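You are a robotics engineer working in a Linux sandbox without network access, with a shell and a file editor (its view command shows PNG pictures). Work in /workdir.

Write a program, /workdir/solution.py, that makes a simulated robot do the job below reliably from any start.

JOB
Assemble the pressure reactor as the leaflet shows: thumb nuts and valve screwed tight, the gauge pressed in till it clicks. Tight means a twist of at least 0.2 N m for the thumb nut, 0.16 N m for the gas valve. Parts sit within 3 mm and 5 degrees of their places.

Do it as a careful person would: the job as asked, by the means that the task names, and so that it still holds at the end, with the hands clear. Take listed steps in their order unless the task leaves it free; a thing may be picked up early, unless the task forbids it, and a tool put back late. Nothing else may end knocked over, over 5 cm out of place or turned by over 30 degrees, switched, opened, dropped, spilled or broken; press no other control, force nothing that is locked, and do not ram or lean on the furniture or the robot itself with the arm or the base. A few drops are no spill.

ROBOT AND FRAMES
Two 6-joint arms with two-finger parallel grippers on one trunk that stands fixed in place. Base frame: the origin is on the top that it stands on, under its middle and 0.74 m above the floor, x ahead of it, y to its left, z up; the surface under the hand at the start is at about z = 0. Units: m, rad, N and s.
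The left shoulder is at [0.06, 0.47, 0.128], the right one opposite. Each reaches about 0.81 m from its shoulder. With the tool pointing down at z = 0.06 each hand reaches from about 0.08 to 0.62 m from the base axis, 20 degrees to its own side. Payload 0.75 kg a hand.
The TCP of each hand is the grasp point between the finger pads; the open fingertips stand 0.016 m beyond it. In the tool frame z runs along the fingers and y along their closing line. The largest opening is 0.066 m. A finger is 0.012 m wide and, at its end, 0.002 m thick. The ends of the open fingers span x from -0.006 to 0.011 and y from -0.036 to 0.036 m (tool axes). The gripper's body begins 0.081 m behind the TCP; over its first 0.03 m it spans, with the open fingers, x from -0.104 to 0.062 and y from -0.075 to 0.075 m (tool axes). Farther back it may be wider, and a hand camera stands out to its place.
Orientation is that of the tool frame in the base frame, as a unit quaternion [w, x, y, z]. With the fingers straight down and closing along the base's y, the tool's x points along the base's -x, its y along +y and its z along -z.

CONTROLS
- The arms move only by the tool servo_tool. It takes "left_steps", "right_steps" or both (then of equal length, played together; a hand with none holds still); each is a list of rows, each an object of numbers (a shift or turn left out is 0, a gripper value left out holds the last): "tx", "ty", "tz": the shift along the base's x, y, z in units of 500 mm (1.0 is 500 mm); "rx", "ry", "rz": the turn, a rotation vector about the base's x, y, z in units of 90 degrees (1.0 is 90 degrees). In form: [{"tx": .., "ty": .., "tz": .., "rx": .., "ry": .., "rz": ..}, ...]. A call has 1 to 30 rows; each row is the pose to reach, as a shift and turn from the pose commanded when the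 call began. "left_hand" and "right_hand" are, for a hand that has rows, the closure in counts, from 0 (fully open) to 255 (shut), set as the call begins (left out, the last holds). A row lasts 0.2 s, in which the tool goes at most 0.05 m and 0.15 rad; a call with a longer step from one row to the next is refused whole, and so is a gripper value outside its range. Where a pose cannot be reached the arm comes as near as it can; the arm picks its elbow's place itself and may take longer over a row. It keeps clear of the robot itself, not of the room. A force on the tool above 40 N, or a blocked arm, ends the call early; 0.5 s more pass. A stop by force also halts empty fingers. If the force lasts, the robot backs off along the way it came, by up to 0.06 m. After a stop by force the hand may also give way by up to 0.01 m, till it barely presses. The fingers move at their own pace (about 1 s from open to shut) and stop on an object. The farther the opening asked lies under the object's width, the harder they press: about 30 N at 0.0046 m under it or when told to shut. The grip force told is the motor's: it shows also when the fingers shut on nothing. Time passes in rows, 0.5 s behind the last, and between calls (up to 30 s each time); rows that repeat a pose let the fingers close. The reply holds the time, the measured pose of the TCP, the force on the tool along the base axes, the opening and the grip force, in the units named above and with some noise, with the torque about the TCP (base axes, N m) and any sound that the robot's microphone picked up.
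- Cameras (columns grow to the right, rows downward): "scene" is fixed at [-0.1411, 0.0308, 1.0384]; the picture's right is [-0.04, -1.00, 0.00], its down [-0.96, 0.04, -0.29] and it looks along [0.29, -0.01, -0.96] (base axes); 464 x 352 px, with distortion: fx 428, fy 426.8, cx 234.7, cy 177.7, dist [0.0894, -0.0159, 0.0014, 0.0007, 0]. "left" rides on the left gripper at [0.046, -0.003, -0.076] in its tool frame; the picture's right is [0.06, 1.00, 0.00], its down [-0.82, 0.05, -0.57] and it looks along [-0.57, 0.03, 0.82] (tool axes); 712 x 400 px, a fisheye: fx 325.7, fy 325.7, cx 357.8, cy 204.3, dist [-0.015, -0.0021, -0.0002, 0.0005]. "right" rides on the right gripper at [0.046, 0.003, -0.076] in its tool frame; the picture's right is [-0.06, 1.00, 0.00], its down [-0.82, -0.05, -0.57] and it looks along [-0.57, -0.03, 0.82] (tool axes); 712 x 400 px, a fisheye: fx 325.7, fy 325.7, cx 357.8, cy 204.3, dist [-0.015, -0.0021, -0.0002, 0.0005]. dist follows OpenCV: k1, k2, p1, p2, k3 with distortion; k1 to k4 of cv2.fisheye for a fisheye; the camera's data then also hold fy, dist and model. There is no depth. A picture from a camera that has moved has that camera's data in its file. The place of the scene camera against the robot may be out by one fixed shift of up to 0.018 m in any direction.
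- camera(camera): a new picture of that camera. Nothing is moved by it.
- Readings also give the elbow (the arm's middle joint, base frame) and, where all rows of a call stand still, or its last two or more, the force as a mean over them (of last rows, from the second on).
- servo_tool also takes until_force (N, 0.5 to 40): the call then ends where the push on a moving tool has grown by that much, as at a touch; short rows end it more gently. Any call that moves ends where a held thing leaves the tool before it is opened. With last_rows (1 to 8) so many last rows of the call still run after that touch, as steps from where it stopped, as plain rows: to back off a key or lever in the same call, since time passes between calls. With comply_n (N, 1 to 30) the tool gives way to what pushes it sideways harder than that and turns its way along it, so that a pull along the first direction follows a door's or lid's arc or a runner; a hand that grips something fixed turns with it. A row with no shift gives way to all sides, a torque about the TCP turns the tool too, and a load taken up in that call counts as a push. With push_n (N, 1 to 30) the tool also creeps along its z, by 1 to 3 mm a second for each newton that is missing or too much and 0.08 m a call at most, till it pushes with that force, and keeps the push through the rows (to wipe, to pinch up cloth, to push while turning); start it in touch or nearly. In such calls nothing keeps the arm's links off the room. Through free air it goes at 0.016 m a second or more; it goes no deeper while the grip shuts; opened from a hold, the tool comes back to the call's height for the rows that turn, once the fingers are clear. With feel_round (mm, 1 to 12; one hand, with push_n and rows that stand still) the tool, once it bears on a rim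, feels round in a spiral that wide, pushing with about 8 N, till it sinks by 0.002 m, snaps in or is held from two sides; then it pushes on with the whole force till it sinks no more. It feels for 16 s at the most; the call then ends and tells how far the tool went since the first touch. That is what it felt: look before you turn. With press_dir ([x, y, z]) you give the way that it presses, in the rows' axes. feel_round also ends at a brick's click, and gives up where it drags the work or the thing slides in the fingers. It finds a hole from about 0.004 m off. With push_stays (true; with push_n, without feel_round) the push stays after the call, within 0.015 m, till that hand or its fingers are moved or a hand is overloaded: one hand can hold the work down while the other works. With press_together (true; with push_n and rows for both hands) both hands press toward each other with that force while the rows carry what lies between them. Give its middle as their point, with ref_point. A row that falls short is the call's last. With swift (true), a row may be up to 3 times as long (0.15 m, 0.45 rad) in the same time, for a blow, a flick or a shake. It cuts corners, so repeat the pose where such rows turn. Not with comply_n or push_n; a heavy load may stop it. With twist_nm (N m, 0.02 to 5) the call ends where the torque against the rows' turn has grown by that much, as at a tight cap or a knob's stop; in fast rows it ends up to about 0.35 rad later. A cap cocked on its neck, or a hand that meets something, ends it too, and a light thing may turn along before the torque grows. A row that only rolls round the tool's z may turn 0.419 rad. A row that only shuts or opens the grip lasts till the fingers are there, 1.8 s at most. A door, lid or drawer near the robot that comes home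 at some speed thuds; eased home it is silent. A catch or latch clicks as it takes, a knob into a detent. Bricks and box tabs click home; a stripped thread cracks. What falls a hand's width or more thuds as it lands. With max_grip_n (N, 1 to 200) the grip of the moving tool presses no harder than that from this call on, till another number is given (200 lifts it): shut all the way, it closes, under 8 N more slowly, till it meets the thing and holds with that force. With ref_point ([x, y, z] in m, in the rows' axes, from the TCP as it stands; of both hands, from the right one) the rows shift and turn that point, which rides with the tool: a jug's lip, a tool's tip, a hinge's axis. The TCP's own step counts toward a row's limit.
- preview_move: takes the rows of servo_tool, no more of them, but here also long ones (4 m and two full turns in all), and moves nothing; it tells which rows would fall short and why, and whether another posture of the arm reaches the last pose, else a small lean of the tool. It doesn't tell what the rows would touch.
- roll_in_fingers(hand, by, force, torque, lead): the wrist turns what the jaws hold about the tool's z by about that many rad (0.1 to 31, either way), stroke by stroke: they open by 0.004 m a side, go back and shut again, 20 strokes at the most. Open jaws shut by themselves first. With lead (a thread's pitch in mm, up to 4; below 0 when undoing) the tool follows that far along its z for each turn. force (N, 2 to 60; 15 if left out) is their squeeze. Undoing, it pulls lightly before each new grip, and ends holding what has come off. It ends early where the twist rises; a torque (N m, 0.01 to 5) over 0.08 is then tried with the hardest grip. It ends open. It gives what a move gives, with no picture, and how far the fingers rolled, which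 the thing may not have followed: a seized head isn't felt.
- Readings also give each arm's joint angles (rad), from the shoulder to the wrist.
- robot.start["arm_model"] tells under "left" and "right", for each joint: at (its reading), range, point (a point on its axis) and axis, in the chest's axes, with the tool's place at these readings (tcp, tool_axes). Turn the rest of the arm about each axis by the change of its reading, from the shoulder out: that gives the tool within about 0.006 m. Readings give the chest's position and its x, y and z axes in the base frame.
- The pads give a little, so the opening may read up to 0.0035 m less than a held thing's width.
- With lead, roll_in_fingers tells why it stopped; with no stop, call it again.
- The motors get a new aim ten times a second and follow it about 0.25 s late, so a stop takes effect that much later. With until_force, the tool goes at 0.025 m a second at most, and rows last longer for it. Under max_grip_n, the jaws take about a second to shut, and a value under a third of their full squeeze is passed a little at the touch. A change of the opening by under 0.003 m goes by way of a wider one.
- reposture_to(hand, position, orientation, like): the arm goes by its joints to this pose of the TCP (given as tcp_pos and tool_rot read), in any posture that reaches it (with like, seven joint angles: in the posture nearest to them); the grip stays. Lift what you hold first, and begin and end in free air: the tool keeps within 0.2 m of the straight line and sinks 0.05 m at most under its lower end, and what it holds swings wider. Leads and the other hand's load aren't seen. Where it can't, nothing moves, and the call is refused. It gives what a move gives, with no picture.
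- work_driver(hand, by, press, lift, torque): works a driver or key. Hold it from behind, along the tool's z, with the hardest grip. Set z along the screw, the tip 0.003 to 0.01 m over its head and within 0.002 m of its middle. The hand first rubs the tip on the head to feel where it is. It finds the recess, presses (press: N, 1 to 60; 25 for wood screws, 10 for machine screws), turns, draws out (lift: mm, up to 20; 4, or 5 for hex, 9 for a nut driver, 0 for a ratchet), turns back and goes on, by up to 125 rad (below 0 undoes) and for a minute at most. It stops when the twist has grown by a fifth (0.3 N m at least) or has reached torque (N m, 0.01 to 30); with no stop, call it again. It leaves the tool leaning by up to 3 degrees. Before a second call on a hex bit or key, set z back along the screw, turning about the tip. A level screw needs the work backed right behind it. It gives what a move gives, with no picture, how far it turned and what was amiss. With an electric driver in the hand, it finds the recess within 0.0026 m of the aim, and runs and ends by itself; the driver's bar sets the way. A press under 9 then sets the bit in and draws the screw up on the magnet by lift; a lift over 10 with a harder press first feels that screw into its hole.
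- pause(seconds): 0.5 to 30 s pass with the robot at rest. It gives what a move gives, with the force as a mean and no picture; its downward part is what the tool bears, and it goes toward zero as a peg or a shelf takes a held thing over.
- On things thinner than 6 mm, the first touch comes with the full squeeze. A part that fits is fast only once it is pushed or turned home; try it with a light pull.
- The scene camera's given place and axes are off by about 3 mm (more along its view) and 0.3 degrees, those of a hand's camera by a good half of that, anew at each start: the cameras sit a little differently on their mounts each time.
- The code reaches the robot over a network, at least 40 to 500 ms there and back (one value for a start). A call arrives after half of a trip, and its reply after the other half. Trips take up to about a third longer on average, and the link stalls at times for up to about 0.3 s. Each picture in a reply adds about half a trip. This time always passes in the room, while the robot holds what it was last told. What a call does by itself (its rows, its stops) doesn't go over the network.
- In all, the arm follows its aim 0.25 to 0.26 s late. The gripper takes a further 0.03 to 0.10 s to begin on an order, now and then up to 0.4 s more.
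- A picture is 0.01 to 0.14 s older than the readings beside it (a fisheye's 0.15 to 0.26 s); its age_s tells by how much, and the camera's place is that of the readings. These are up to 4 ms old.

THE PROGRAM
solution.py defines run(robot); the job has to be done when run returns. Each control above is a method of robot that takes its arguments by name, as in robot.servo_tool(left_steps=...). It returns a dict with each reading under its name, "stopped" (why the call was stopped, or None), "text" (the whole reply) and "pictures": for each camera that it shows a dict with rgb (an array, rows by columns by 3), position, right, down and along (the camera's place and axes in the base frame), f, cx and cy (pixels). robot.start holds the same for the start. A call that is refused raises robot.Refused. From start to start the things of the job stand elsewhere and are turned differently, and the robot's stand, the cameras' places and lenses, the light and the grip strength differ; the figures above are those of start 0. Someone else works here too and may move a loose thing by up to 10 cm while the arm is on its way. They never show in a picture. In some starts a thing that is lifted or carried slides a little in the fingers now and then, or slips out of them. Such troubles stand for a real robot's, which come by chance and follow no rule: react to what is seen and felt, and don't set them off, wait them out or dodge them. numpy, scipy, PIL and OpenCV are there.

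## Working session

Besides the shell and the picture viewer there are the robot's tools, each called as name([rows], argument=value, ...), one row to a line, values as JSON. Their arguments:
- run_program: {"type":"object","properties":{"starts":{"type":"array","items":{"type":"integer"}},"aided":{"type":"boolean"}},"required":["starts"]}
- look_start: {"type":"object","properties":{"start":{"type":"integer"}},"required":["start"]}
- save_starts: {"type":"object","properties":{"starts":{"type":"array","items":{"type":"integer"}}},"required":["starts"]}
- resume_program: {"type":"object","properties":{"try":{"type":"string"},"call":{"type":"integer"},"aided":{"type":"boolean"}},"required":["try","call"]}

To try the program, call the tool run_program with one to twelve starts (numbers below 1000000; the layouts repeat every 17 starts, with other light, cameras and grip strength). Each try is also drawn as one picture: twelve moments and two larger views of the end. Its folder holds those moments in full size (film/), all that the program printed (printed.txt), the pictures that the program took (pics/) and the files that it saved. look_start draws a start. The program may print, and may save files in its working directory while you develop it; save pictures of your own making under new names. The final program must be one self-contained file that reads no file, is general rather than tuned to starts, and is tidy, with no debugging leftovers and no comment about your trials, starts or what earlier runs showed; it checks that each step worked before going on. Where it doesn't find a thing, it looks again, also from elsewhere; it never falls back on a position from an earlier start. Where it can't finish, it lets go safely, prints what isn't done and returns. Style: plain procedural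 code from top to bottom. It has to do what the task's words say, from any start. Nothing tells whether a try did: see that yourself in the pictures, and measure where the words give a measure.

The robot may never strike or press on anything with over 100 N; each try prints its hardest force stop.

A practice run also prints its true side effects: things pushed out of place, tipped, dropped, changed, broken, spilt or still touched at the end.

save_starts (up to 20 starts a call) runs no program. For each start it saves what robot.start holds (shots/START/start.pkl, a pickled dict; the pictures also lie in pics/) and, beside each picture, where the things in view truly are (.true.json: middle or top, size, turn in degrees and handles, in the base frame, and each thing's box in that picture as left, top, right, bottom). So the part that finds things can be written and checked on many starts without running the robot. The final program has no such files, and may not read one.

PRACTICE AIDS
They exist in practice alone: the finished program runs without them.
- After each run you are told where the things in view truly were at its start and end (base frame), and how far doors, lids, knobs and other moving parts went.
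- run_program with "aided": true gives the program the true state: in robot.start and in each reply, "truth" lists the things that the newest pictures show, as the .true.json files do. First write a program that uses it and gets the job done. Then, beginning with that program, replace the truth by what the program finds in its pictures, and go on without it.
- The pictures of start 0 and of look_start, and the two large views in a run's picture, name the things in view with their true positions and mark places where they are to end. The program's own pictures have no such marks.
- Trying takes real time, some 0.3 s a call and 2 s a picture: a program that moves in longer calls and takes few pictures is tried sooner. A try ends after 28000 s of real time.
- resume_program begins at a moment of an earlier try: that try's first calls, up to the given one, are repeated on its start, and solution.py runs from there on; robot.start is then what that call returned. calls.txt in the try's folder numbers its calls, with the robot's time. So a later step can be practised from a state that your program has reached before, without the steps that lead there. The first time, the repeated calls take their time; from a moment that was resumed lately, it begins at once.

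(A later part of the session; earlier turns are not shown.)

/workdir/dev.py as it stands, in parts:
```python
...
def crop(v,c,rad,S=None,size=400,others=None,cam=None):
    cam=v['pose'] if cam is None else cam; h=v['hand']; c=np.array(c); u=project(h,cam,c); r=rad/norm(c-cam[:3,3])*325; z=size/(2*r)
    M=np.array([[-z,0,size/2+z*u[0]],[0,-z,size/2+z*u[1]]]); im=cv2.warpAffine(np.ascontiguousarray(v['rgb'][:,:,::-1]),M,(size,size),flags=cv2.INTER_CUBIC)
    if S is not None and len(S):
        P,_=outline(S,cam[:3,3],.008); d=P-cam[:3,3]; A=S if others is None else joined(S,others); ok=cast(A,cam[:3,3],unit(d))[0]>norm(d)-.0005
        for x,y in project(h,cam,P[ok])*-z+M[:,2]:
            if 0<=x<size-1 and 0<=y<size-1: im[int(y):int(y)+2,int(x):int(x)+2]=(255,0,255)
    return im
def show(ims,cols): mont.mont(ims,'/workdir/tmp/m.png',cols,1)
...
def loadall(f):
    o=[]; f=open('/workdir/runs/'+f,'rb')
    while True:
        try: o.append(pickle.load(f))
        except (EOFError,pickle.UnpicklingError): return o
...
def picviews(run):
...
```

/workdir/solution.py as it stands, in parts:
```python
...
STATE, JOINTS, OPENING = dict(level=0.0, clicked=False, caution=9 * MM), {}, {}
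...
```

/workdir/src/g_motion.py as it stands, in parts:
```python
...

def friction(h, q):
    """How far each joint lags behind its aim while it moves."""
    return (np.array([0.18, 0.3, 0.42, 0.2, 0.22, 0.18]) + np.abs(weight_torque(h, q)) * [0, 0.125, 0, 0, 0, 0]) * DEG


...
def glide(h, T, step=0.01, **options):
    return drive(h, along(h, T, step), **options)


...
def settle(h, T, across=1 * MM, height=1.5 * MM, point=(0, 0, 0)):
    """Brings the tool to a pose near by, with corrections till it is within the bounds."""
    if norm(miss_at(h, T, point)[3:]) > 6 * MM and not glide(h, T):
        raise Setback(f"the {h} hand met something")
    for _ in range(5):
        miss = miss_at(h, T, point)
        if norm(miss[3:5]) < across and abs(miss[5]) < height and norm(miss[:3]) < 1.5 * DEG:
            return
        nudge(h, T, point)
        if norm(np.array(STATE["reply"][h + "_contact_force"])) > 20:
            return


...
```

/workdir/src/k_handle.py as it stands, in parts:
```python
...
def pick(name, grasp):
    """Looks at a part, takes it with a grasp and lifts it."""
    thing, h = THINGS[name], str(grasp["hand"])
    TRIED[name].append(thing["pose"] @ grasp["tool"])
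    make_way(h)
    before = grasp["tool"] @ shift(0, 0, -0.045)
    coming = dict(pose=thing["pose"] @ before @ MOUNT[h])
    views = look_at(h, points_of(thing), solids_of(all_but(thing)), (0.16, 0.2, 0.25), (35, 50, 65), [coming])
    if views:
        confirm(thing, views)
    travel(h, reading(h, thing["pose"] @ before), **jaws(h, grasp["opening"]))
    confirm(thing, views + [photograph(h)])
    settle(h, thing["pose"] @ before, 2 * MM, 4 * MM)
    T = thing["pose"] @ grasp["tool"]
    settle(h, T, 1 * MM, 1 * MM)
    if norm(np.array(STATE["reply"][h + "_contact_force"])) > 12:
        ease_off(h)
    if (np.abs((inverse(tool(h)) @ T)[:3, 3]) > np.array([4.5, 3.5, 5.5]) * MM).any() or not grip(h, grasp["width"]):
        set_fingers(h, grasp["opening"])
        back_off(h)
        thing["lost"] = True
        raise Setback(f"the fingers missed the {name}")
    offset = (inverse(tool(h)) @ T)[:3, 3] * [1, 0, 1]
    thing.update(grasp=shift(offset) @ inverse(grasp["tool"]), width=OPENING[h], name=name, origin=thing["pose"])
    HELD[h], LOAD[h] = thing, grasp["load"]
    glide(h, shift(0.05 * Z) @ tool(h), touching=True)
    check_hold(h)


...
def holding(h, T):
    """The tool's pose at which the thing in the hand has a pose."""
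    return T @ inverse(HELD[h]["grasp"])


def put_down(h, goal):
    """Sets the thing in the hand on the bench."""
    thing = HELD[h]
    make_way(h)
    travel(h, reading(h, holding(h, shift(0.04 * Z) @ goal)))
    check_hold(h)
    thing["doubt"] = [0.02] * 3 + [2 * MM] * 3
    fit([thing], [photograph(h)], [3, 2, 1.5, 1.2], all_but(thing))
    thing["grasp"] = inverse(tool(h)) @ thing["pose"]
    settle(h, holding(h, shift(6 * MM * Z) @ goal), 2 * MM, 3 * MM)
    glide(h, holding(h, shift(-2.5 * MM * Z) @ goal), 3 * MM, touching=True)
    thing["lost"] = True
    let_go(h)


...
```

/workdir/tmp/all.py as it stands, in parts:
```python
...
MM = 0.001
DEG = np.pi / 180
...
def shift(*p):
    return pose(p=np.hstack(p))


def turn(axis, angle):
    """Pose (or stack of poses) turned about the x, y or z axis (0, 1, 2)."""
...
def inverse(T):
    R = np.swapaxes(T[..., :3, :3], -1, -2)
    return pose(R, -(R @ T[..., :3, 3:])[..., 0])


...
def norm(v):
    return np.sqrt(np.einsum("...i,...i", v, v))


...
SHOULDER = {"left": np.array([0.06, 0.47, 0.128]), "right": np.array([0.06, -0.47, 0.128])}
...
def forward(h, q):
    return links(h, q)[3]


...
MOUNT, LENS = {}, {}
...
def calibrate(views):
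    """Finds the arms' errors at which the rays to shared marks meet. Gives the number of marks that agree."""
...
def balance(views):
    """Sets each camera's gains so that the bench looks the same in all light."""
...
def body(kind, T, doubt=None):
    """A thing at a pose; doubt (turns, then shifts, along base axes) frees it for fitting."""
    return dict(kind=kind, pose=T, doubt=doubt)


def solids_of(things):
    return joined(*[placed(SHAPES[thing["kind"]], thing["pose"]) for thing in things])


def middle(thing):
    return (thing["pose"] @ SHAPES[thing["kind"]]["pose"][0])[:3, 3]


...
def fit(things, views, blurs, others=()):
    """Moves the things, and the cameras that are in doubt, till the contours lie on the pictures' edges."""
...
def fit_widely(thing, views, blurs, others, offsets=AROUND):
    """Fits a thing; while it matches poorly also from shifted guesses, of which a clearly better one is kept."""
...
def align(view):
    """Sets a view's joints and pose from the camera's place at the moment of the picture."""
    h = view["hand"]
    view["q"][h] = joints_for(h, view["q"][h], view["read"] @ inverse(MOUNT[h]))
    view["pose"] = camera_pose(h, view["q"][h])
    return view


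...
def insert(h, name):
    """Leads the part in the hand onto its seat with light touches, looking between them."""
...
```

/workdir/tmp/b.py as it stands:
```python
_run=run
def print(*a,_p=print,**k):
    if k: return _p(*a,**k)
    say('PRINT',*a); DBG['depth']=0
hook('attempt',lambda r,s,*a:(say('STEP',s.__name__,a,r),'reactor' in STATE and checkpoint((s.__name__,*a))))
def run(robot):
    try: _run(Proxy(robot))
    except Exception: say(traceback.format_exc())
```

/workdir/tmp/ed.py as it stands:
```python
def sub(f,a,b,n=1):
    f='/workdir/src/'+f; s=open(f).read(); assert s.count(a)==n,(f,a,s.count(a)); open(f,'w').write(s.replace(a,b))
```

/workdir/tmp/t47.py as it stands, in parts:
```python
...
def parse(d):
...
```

```bash
cd /workdir && cat src/d_fit.py; grep -n "def fit_widely" -A22 src/*.py | head -60
```

```text
# ---------------------------------------------------------------- fitting shapes to pictures

BENCH_COLOUR = np.array([112, 124, 128])
GAIN = {h: np.ones(3) for h in HANDS}
AROUND = 6 * MM * np.vstack([np.zeros(3), -np.eye(3), np.eye(3)])


def balance(views):
    """Sets each camera's gains so that the bench looks the same in all light."""
    grid = np.stack(np.meshgrid(np.arange(0.06, 0.36, 0.01), np.arange(-0.4, 0.4, 0.01), [0.0]), -1).reshape(-1, 3)
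    for h in HANDS:
        colours = np.vstack([sample(view["rgb"], pixels[seen]) for view in views if view["hand"] == h
                             for pixels, seen in [sight(view, grid, robot_in(view))]])
        GAIN[h] = (BENCH_COLOUR / np.median(colours, 0)).astype(np.float32)


def sight(view, points, solids):
    """Where points lie in the picture, and whether they show there."""
    eye = view["pose"][:3, 3]
    pixels = project(view["hand"], view["pose"], points)
    seen = in_frame(view["hand"], pixels)
    seen[seen] = cast(solids, eye, unit(points[seen] - eye))[0] > norm(points[seen] - eye) - 0.4 * MM
    return pixels, seen


def ramp(value, low, high):
    return np.clip((value - low) / (high - low), 0, 1)


def balanced(h, rgb):
    """A camera's colours in neutral light; overexposed ones stay white."""
    return rgb * (GAIN[h] + ramp(rgb.min(-1, keepdims=True), 200, 235) * (GAIN[h].mean() - GAIN[h]))


def likeness(rgb):
    """How well balanced pixel colours pass for each of the materials."""
    r, g, b = np.moveaxis(np.log(rgb + 6), -1, 0)
    red = ramp(r - g, 0.3, 0.5) * ramp(r - b, 0.25, 0.5) * ramp(g - b - 0.8 * (r - g), 0.1, -0.2)
    brass = ramp(g - b, 0.15, 0.4) * ramp(r - g, -0.15, -0.03) * (1 - red)
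    green = ramp(g - r, 0.25, 0.45) * ramp(g - b, 0.12, 0.35)
    blue = ramp(b - r, 0.25, 0.45) * (1 - green)
    plain = 1 - np.maximum(np.maximum(red, brass), green)
    black = ramp(g, 4.5, 4.1) * plain * (1 - blue)
    white = ramp(b - r, 0.12, 0.075) * ramp(g, 4.0, 4.5) * plain
    return np.stack([plain * (1 - 0.7 * black), 0.3 + 0.7 * plain, white, black, brass, red, green, blue], -1)


def contour(view, shape, scene, spacing=0.011):
    """The edge points of a shape that show in a picture, with the materials on their two sides."""
    h, camera = view["hand"], view["pose"]
    points, tangents = outline(shape, camera[:3, 3], spacing)
    pixels, seen = sight(view, points, scene)
    points, pixels = points[seen], pixels[seen]
    along = unit(project(h, camera, points + 1e-5 * tangents[seen]) - pixels)
    beside = pixels[:, None] + np.array([[-1.5], [1.5]]) * (along[:, None, ::-1] * [-1, 1])
    met = cast(scene, camera[:3, 3], rays(h, beside).reshape(-1, 3) @ camera[:3, :3].T)[1].reshape(-1, 2)
    sides = np.append(scene["colour"], BENCH)[met]
    keep = (sides != BLACK).any(1)
    return points[keep], tangents[seen][keep], sides[keep], np.where(met[:, 0] == met[:, 1], 0.4, 1)[keep]


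def seek_edges(view, points, tangents, sides, blur):
    """For each contour point: its normal in the picture, the pixels to the best edge along it, and how good that is."""
    h, camera = view["hand"], view["pose"]
    pixels = project(h, camera, points)
    along = unit(project(h, camera, points + 1e-5 * tangents) - pixels)
    normal = along[:, ::-1] * [-1, 1]
    step = 0.5 if blur < 2 else 1.0
    k, reach = int(1 / step), np.ceil(2.2 * blur) + 2
    s = np.arange(-reach, reach + 0.1, step)
    strips = pixels[:, None, None] + s[:, None, None] * normal[:, None, None] + [[-1], [1]] * along[:, None, None]
    rgb = balanced(h, sample(view["rgb"], strips).mean(2))
    level = np.sqrt(rgb + 8)
    slope = norm(level[:, 3 * k:-k] - level[:, k:-3 * k])
    like, n = likeness(rgb), np.arange(len(points))
    before, after = like[n, :, sides[:, 0]], like[n, :, sides[:, 1]]
    change = (before[:, :-4 * k] - before[:, 4 * k:]) + (after[:, 4 * k:] - after[:, :-4 * k])
    fitting = (0.3 + 0.7 * before[:, :-4 * k] * after[:, 4 * k:]) * np.clip(1 + 0.5 * change, 0.3, 1.3)
    peak = (slope[:, 1:-1] >= slope[:, 2:]) & (slope[:, 1:-1] > slope[:, :-2])
    s = s[2 * k + 1:-2 * k - 1]
    merit = peak * (slope ** 2 / (slope ** 2 + 0.5) * fitting)[:, 1:-1] * np.exp(-0.5 * (s / blur) ** 2)
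    best = merit.argmax(1)
    a, b, c = (slope[n, best + d] for d in range(3))
    return normal, s[best] + step * np.clip(0.5 * (a - c) / (a - 2 * b + c - 1e-9), -0.5, 0.5), np.minimum(merit[n, best], 1)


def body(kind, T, doubt=None):
    """A thing at a pose; doubt (turns, then shifts, along base axes) frees it for fitting."""
    return dict(kind=kind, pose=T, doubt=doubt)


def solids_of(things):
    return joined(*[placed(SHAPES[thing["kind"]], thing["pose"]) for thing in things])


def middle(thing):
    return (thing["pose"] @ SHAPES[thing["kind"]]["pose"][0])[:3, 3]


def nudged(T, x, centre):
    return shift(centre) @ twist(x) @ shift(-centre) @ T


def pose_in(view, thing):
    """Where a thing was when a picture was taken: what a hand holds drifts with it."""
    return view["drift"] @ thing["pose"] if "drift" in view and "grasp" in thing else thing["pose"]


def fit(things, views, blurs, others=()):
    """Moves the things, and the cameras that are in doubt, till the contours lie on the pictures' edges."""
    items = [*things, *views]
    prior = np.concatenate([np.array(item.get("doubt") or [1e-7] * 6) ** -2 for item in items])
    moved = np.zeros(len(prior))
    for turn_number, blur in enumerate(blurs):
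        centres = [middle(thing) for thing in things] + [view["pose"][:3, 3] for view in views]
        if turn_number % 2 == 0:
            scene, contours = solids_of(others), []
            for v, view in enumerate(views):
                seen = [body(thing["kind"], pose_in(view, thing)) for thing in things]
                solids = joined(solids_of(seen), scene, robot_in(view))
                for t, thing in enumerate(seen):
                    points, tangents, sides, weight = contour(view, solids_of([thing]), solids)
                    if len(points):
                        contours.append((t, v, apply(inverse(thing["pose"]), points), tangents @ thing["pose"][:3, :3], sides, weight))
        H, g, score = np.diag(prior), -prior * moved, np.zeros((len(things), len(views), 2))
        for t, v, points, tangents, sides, weight in contours:
            T, view, c = pose_in(views[v], things[t]), views[v], len(things) + v
            points = apply(T, points)
            reach = blur * max(1, 0.22 / norm(points.mean(0) - centres[c]))
            normal, offset, merit = seek_edges(view, points, tangents @ T[:3, :3].T, sides, reach)
            pixels = project(view["hand"], view["pose"], points[:, None] + 1e-6 * np.eye(4, 3, -1))
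            rate = ((pixels[:, 1:] - pixels[:, :1]) * normal[:, None]).sum(-1) * 1e6
            J = np.c_[np.cross(points - centres[t], rate), rate, np.cross(rate, points - centres[c]), -rate]
            where = np.r_[6 * t:6 * t + 6, 6 * c:6 * c + 6]
            weighted = J.T * (merit * weight / (0.5 + 0.25 * reach) ** 2)
            H[np.ix_(where, where)] += weighted @ J
            g[where] += weighted @ offset
            score[t, v] = merit @ weight, weight.sum()
        x = np.linalg.solve(H, g)
        moved += x
        for item, step, centre in zip(items, x.reshape(-1, 6), centres):
            if item.get("kind") in ROUND_KINDS:
                step[:3] -= item["pose"][:3, 2] * (item["pose"][:3, 2] @ step[:3])
            item["pose"] = nudged(item["pose"], step, centre)
    spread = np.sqrt(np.diag(np.linalg.inv(H))).reshape(-1, 6)
    for thing, tally, error in zip(things, score, spread):
        thing.update(match=tally[:, 0].sum() / (tally[:, 1].sum() + 3), shown=tally[:, 1].sum(), error=error, tally=tally)


def fit_widely(thing, views, blurs, others, offsets=AROUND):
    """Fits a thing; while it matches poorly also from shifted guesses, of which a clearly better one is kept."""
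    best, cameras = None, views
    for offset in offsets:
        trial = dict(thing, pose=shift(offset) @ thing["pose"])
        moved = [dict(view, pose=shift(offset * bool(view.get("doubt"))) @ view["pose"]) for view in views]
        fit([trial], moved, blurs, others)
        if best is None or trial["match"] > best["match"] + 0.04:
            best, cameras = trial, moved
        if best["match"] > 0.63:
            break
    for item, fitted in zip([thing, *views], [best, *cameras]):
        item.update(fitted)
src/d_fit.py:152:def fit_widely(thing, views, blurs, others, offsets=AROUND):
src/d_fit.py-153-    """Fits a thing; while it matches poorly also from shifted guesses, of which a clearly better one is kept."""
src/d_fit.py-154-    best, cameras = None, views
src/d_fit.py-155-    for offset in offsets:
src/d_fit.py-156-        trial = dict(thing, pose=shift(offset) @ thing["pose"])
src/d_fit.py-157-        moved = [dict(view, pose=shift(offset * bool(view.get("doubt"))) @ view["pose"]) for view in views]
src/d_fit.py-158-        fit([trial], moved, blurs, others)
src/d_fit.py-159-        if best is None or trial["match"] > best["match"] + 0.04:
src/d_fit.py-160-            best, cameras = trial, moved
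src/d_fit.py-161-        if best["match"] > 0.63:
src/d_fit.py-162-            break
src/d_fit.py-163-    for item, fitted in zip([thing, *views], [best, *cameras]):
src/d_fit.py-164-        item.update(fitted)
```

```bash
cd /workdir && for r in $(ls runs | grep ^050); do echo $r; python3 tmp/t47.py $r | tail -4 | cut -d' ' -f2,3,9-; done
cat > tmp/t61.py <<'E'
import sys; sys.path.insert(0,'/workdir')
from dev import *
run='051_start228'; V=picviews(run); S=[V[n] for n in sorted(V)[:20]]; calibrate(S); balance(S)
for v in V.values(): align(v)
V[815]['opening']['right']=.045; V[824]['opening']['right']=.018
t=body('valve',shift(.343,-.389,0)@turn(2,-155*DEG),[.01,.01,.1]+[.004,.004,.001]); fit_widely(t,[V[812],V[815]],[4,3,2.5,2,1.5,1.2,1.2],[]); print(t['match'],t['pose'][:3,3])
rel=inverse(V[815]['pose']@inverse(MOUNT['right'])@shift(0,0,.045))@t['pose']; P=V[824]['pose']@inverse(MOUNT['right'])@rel; print('expected',P[:3,3]*1e3)
u=body('valve',P,[.02]*3+[.002]*3); fit([u],[V[824]],[3,2,1.5,1.2],[]); print(u['match'],u['pose'][:3,3]*1e3)
w=body('valve',P,[.02]*3+[.002]*3); fit_widely(w,[V[824]],[3,2,1.5,1.2],[],np.outer([0,-6,-12,-18,-24],Z)*MM); print(w['match'],w['pose'][:3,3]*1e3)
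show([crop(V[824],middle(w),.05,solids_of([x])) for x in (u,w)],2)
E
python3 tmp/t61.py
```

```text
050_start212
fir l peak 0.32 at 4/4 fz3 wander 3.2 yaw -20 0 23 20 26 32
sec r peak 0.34 at 2/2 fz2 wander 0.4 yaw -110 0 23 34
thi r peak 0.29 at 4/4 fz4 wander 1.0 yaw 31 -1 21 20 26 29
fou l peak 0.34 at 1/1 fz8 wander 0.0 yaw 35 0 34
050_start213
fir l peak 0.29 at 3/3 fz5 wander 1.1 yaw -85 0 15 24 29
sec r peak 0.26 at 1/3 fz5 wander 1.2 yaw -174 -1 26 23 18
thi r peak 0.26 at 1/3 fz4 wander 1.6 yaw 3 0 26 24 16
fou l peak 0.28 at 2/2 fz6 wander 0.5 yaw 180 -1 12 28
050_start214
fir r peak 0.47 at 1/1 fz2 wander 0.0 yaw -84 0 47
sec r peak 0.34 at 3/3 fz8 wander 1.7 yaw 63 0 25 23 34
thi r peak 0.42 at 1/1 fz5 wander 0.0 yaw 26 0 42
fou r peak 0.37 at 2/2 fz2 wander 0.8 yaw -108 -1 22 37
050_start215
fir l peak 0.34 at 1/1 fz8 wander 0.0 yaw -169 0 34
sec l peak 0.31 at 2/2 fz3 wander 0.5 yaw 173 0 23 31
thi l peak 0.30 at 1/1 fz7 wander 0.0 yaw -50 0 30
fou l peak 0.33 at 1/1 fz5 wander 0.0 yaw 137 0 33
050_start216
fir l peak 0.28 at 2/2 fz6 wander 0.6 yaw -104 -1 19 28
sec r peak 0.25 at 1/3 fz3 wander 1.1 yaw -164 -1 25 24 17
thi r peak 0.28 at 1/1 fz0 wander 0.0 yaw -103 0 28
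fou l peak 0.28 at 1/1 fz-0 wander 0.0 yaw -38 0 28
050_start217
fir r peak 0.28 at 1/1 fz2 wander 0.0 yaw -80 0 28
sec r peak 0.34 at 1/1 fz6 wander 0.0 yaw 31 0 34
thi r peak 0.30 at 1/1 fz3 wander 0.0 yaw -83 0 30
fou r peak 0.28 at 1/1 fz7 wander 0.0 yaw -159 0 28
050_start218
fir r peak 0.33 at 1/1 fz7 wander 0.0 yaw 1 0 33
sec r peak 0.40 at 1/1 fz4 wander 0.0 yaw 167 0 40
thi r peak 0.32 at 2/2 fz7 wander 1.0 yaw 151 0 23 32
fou r peak 0.41 at 1/1 fz8 wander 0.0 yaw 123 0 41
050_start219
fir l peak 0.28 at 1/1 fz8 wander 0.0 yaw 151 0 28
sec r peak 0.31 at 1/1 fz1 wander 0.0 yaw -110 0 31
thi r peak 0.40 at 1/1 fz8 wander 0.0 yaw -156 0 40
fou l peak 0.29 at 1/1 fz9 wander 0.0 yaw -95 0 29
050_start220
fir l peak 0.36 at 1/1 fz1 wander 0.0 yaw 51 0 36
sec r peak 0.34 at 1/1 fz5 wander 0.0 yaw 50 0 34
thi r peak 0.27 at 3/3 fz6 wander 2.1 yaw -38 -1 23 17 27
fou l peak 0.28 at 1/1 fz3 wander 0.0 yaw 79 0 28
050_start221
fir r peak 0.27 at 2/2 fz8 wander 0.9 yaw 161 0 23 27
sec r peak 0.29 at 2/2 fz8 wander 0.9 yaw 53 -1 14 29
thi r peak 0.35 at 2/2 fz6 wander 0.9 yaw 47 0 22 35
fou r peak 0.37 at 1/1 fz5 wander 0.0 yaw -118 0 37
050_start222
sec r peak 0.32 at 2/2 fz-3 wander 0.6 yaw 139 -2 24 32
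thi r peak 0.25 at 3/5 fz6 wander 3.6 yaw 145 -1 17 18 25 23 20
thi r peak 0.27 at 3/3 fz4 wander 1.0 yaw 144 0 19 18 27
fou l peak 0.28 at 3/3 fz7 wander 1.6 yaw 47 -1 18 19 28
050_start223
fir l peak 0.36 at 3/3 fz8 wander 1.8 yaw 100 0 18 27 36
sec l peak 0.33 at 1/1 fz4 wander 0.0 yaw -59 0 33
thi l peak 0.34 at 2/2 fz7 wander 0.7 yaw 171 -3 26 34
fou l peak 0.28 at 2/2 fz8 wander 0.5 yaw -131 0 21 28
0.6836139102023456 [ 0.34 -0.39  0.  ]
expected [ 345.17 -389.89   42.12]
0.20946598243822065 [ 347.58 -389.07   37.16]
0.36269036470497934 [ 349.61 -388.97   23.97]
```

View /workdir/tmp/m.png

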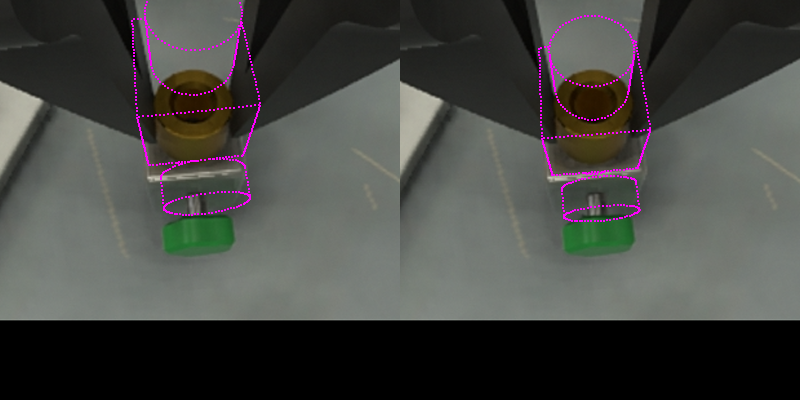

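```bash
cd /workdir && cat > tmp/t62.py <<'E'
import sys; sys.path.insert(0,'/workdir')
from dev import *
R=[]
for d in sorted(glob.glob('runs/04[2-5]*/mov.pkl')+glob.glob('runs/050*/mov.pkl')):
    for m in loadall(d[5:]):
        h=m['h']; a=forward(h,m['q0'])[:3,3]; b=forward(h,m['q'])[:3,3]; c=forward(h,m['aims'][-1])[:3,3]
        if m['ok'] and not m['touching'] and b[2]<a[2]-.01 and .06<b[2]<.12 and len(m['aims'])>3: R.append([m['force'][2],norm((b-SHOULDER[h])[:2]),1e3*(b[2]-c[2])])
R=np.array(R); print(len(R))
for lo,hi in((0,.15),(.15,.2),(.2,.25),(.25,.3),(.3,.4),(.4,.7)):
    s=R[(R[:,1]>=lo)&(R[:,1]<hi)]
    if len(s): print(lo,hi,len(s),np.percentile(s[:,0],[1,50,90,99,100]),np.percentile(s[:,2],[1,50,99]))
E
python3 tmp/t62.py; grep -c PUT_DOWN runs/04[2-5]*/log.txt runs/050*/log.txt | grep -v ":0"; grep -h -A12 PUT_DOWN runs/050*/log.txt | grep "fit#\|settle\|glide\|PUT_D" | cut -c1-170 | head -70
sed -i 's/np.outer(\[0,-6,-12,-18,-24\],Z)/np.outer(np.arange(0,-41,-5),Z)/' tmp/t61.py; python3 tmp/t61.py
```

```text
521
0.15 0.2 16 [-1.29  0.75  2.1   2.19  2.2 ] [-4.54 -2.47  1.83]
0.2 0.25 63 [-1.8   1.5   2.38  3.15  3.4 ] [-7.19  0.38  2.32]
0.25 0.3 61 [-0.9   1.2   2.3   2.84  2.9 ] [-9.06 -0.36  2.32]
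0.3 0.4 190 [-1.5   1.15  2.    2.81  2.9 ] [-14.26  -1.4    2.26]
0.4 0.7 191 [-1.82  0.7   1.9   2.8   3.3 ] [-19.61  -3.79   0.71]
runs/042_start165/log.txt:1
runs/042_start167/log.txt:1
runs/042_start168/log.txt:1
runs/042_start176/log.txt:1
runs/045_start182/log.txt:1
runs/050_start213/log.txt:1
runs/050_start216/log.txt:1
runs/050_start218/log.txt:2
runs/050_start219/log.txt:1
842 t1530 c68 PUT_DOWN right
844 t1536 c68   fit#178 [130] valve m0.71 n275 d[-0.4  0.2 -0.1] r[ 0.4  0.5 -1.1] e[0.1 0.1 0.1]
845 t1538 c68   settle right 1 [ 1.  -1.6  0. ] [-0.3 -0.3 -0. ]  [0.2, 0.4, 0.1]
846 t1539 c68   glide right [0.2 0.5 3.8]  [0.7, -3.0, 8.2] 17.5 
848 t1543 c68   glide right [ 0.6 -0.3 -1. ]  [-0.9, 0.5, -1.9] 29.3 
1028 t1997 c84 PUT_DOWN left
1030 t2002 c84   fit#208 [173] gauge m0.76 n133 d[ 0.5 -0.6 -1.4] r[-0.3 -0.2 -0.4] e[0.1 0.1 0.2]
1031 t2004 c84   settle left 1 [-0.6  1.5  1.2] [-0.1 -0.2  0.4]  [0.6, -1.0, 0.7]
1032 t2006 c84   glide left [0.9 0.2 2.2]  [-1.6, 1.7, 5.1] 48.5 
1034 t2009 c84   glide left [-0.5  0.3 -1.9]  [0.0, 0.8, -2.7] 59.4 
873 t1462 c67 PUT_DOWN right
875 t1468 c67   fit#184 [136] gauge m0.72 n204 d[-2.   2.1 -0.3] r[-0.1  1.6  3.8] e[0.1 0.2 0.1]
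876 t1470 c67   settle right 1 [-1.2 -0.6 -0.8] [-0.1  0.1  0.3]  [1.2, 0.6, 0.2]
877 t1471 c67   glide right [-1.6  1.4  5.9]  [1.5, -6.7, 13.1] 48.7 
879 t1474 c67   glide right [-0.8 -1.2 -2.1]  [0.6, 2.7, -2.4] 59.7 
898 t1521 c71 PUT_DOWN right
901 t1530 c71   fit#187 [142] gauge m0.92 n71 d[ 0.2 -0.  -0.9] r[-0.3  0.5 -1. ] e[0.1 0.1 0.3]
902 t1532 c71   settle right 1 [-0.4  0.1 -0.3] [0.1 0.2 0. ]  [0.2, 0.5, 0.4]
903 t1533 c71   glide right [-0.1  1.1  3.9]  [-0.7, -2.0, 7.2] 48.4 
905 t1536 c71   glide right [ 0.4 -0.4 -2. ]  [0.2, -0.6, -1.5] 59.2 
966 t1550 c67 PUT_DOWN left
969 t1558 c67   fit#185 [140] gauge m0.82 n111 d[ 0.3 -0.1  0.3] r[-0.4  0.1 -0.3] e[0.2 0.2 0.1]
971 t1561 c67   settle left 2 [-0.5 -0.6 -0.9] [ 0.1 -0.2 -0.3]  [-1.2, -1.3, 0.7]
972 t1562 c67   glide left [-0.5 -0.7  4.4]  [-1.7, 3.5, 8.6] 49.3 
974 t1565 c67   glide left [ 1.2  0.7 -2.2]  [-1.7, -2.8, -2.7] 61.1 
0.6836139102023456 [ 0.34 -0.39  0.  ]
expected [ 345.17 -389.89   42.12]
0.20946598243822065 [ 347.58 -389.07   37.16]
0.61462755741908 [ 341.9  -391.65    9.67]
```

```bash
cd /workdir && cp -r src src_bak_051 && python3 - <<'E'
import sys; sys.path.insert(0,'tmp')
from ed import sub
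sub('k_handle.py','''    settle(h, holding(h, shift(6 * MM * Z) @ goal), 2 * MM, 3 * MM)
    glide(h, holding(h, shift(-2.5 * MM * Z) @ goal), 3 * MM, touching=True)
''','''    for height in np.arange(32.5, -3, -5) * MM:
        if force_on(h)[2] > 6 or not glide(h, holding(h, shift(height * Z) @ goal), 3 * MM, touching=True):
            break
''')
sub('k_handle.py','"""Sets the thing in the hand on the bench."""','"""Lowers the thing in the hand till the bench bears it, and lets go."""')
sub('k_handle.py','norm(np.array(STATE["reply"][h + "_contact_force"])) > 12','norm(force_on(h)) > 12')
sub('g_motion.py','norm(np.array(STATE["reply"][h + "_contact_force"])) > 20','norm(force_on(h)) > 20')
sub('g_motion.py','''def friction(h, q):''','''def force_on(h):
    return np.array(STATE["reply"][h + "_contact_force"])


def friction(h, q):''')
E
diff -r src src_bak_051; cat src/*.py tmp/dbg.py tmp/b.py > solution.py; python3 -c "import ast;ast.parse(open('solution.py').read())"
```

```text
diff -r src/g_motion.py src_bak_051/g_motion.py
41,44d40
< def force_on(h):
<     return np.array(STATE["reply"][h + "_contact_force"])
< 
< 
173c169
<         if norm(force_on(h)) > 20:
---
>         if norm(np.array(STATE["reply"][h + "_contact_force"])) > 20:
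diff -r src/k_handle.py src_bak_051/k_handle.py
65c65
<     if norm(force_on(h)) > 12:
---
>     if norm(np.array(STATE["reply"][h + "_contact_force"])) > 12:
90c90
<     """Lowers the thing in the hand till the bench bears it, and lets go."""
---
>     """Sets the thing in the hand on the bench."""
98,100c98,99
<     for height in np.arange(32.5, -3, -5) * MM:
<         if force_on(h)[2] > 6 or not glide(h, holding(h, shift(height * Z) @ goal), 3 * MM, touching=True):
<             break
---
>     settle(h, holding(h, shift(6 * MM * Z) @ goal), 2 * MM, 3 * MM)
>     glide(h, holding(h, shift(-2.5 * MM * Z) @ goal), 3 * MM, touching=True)
```

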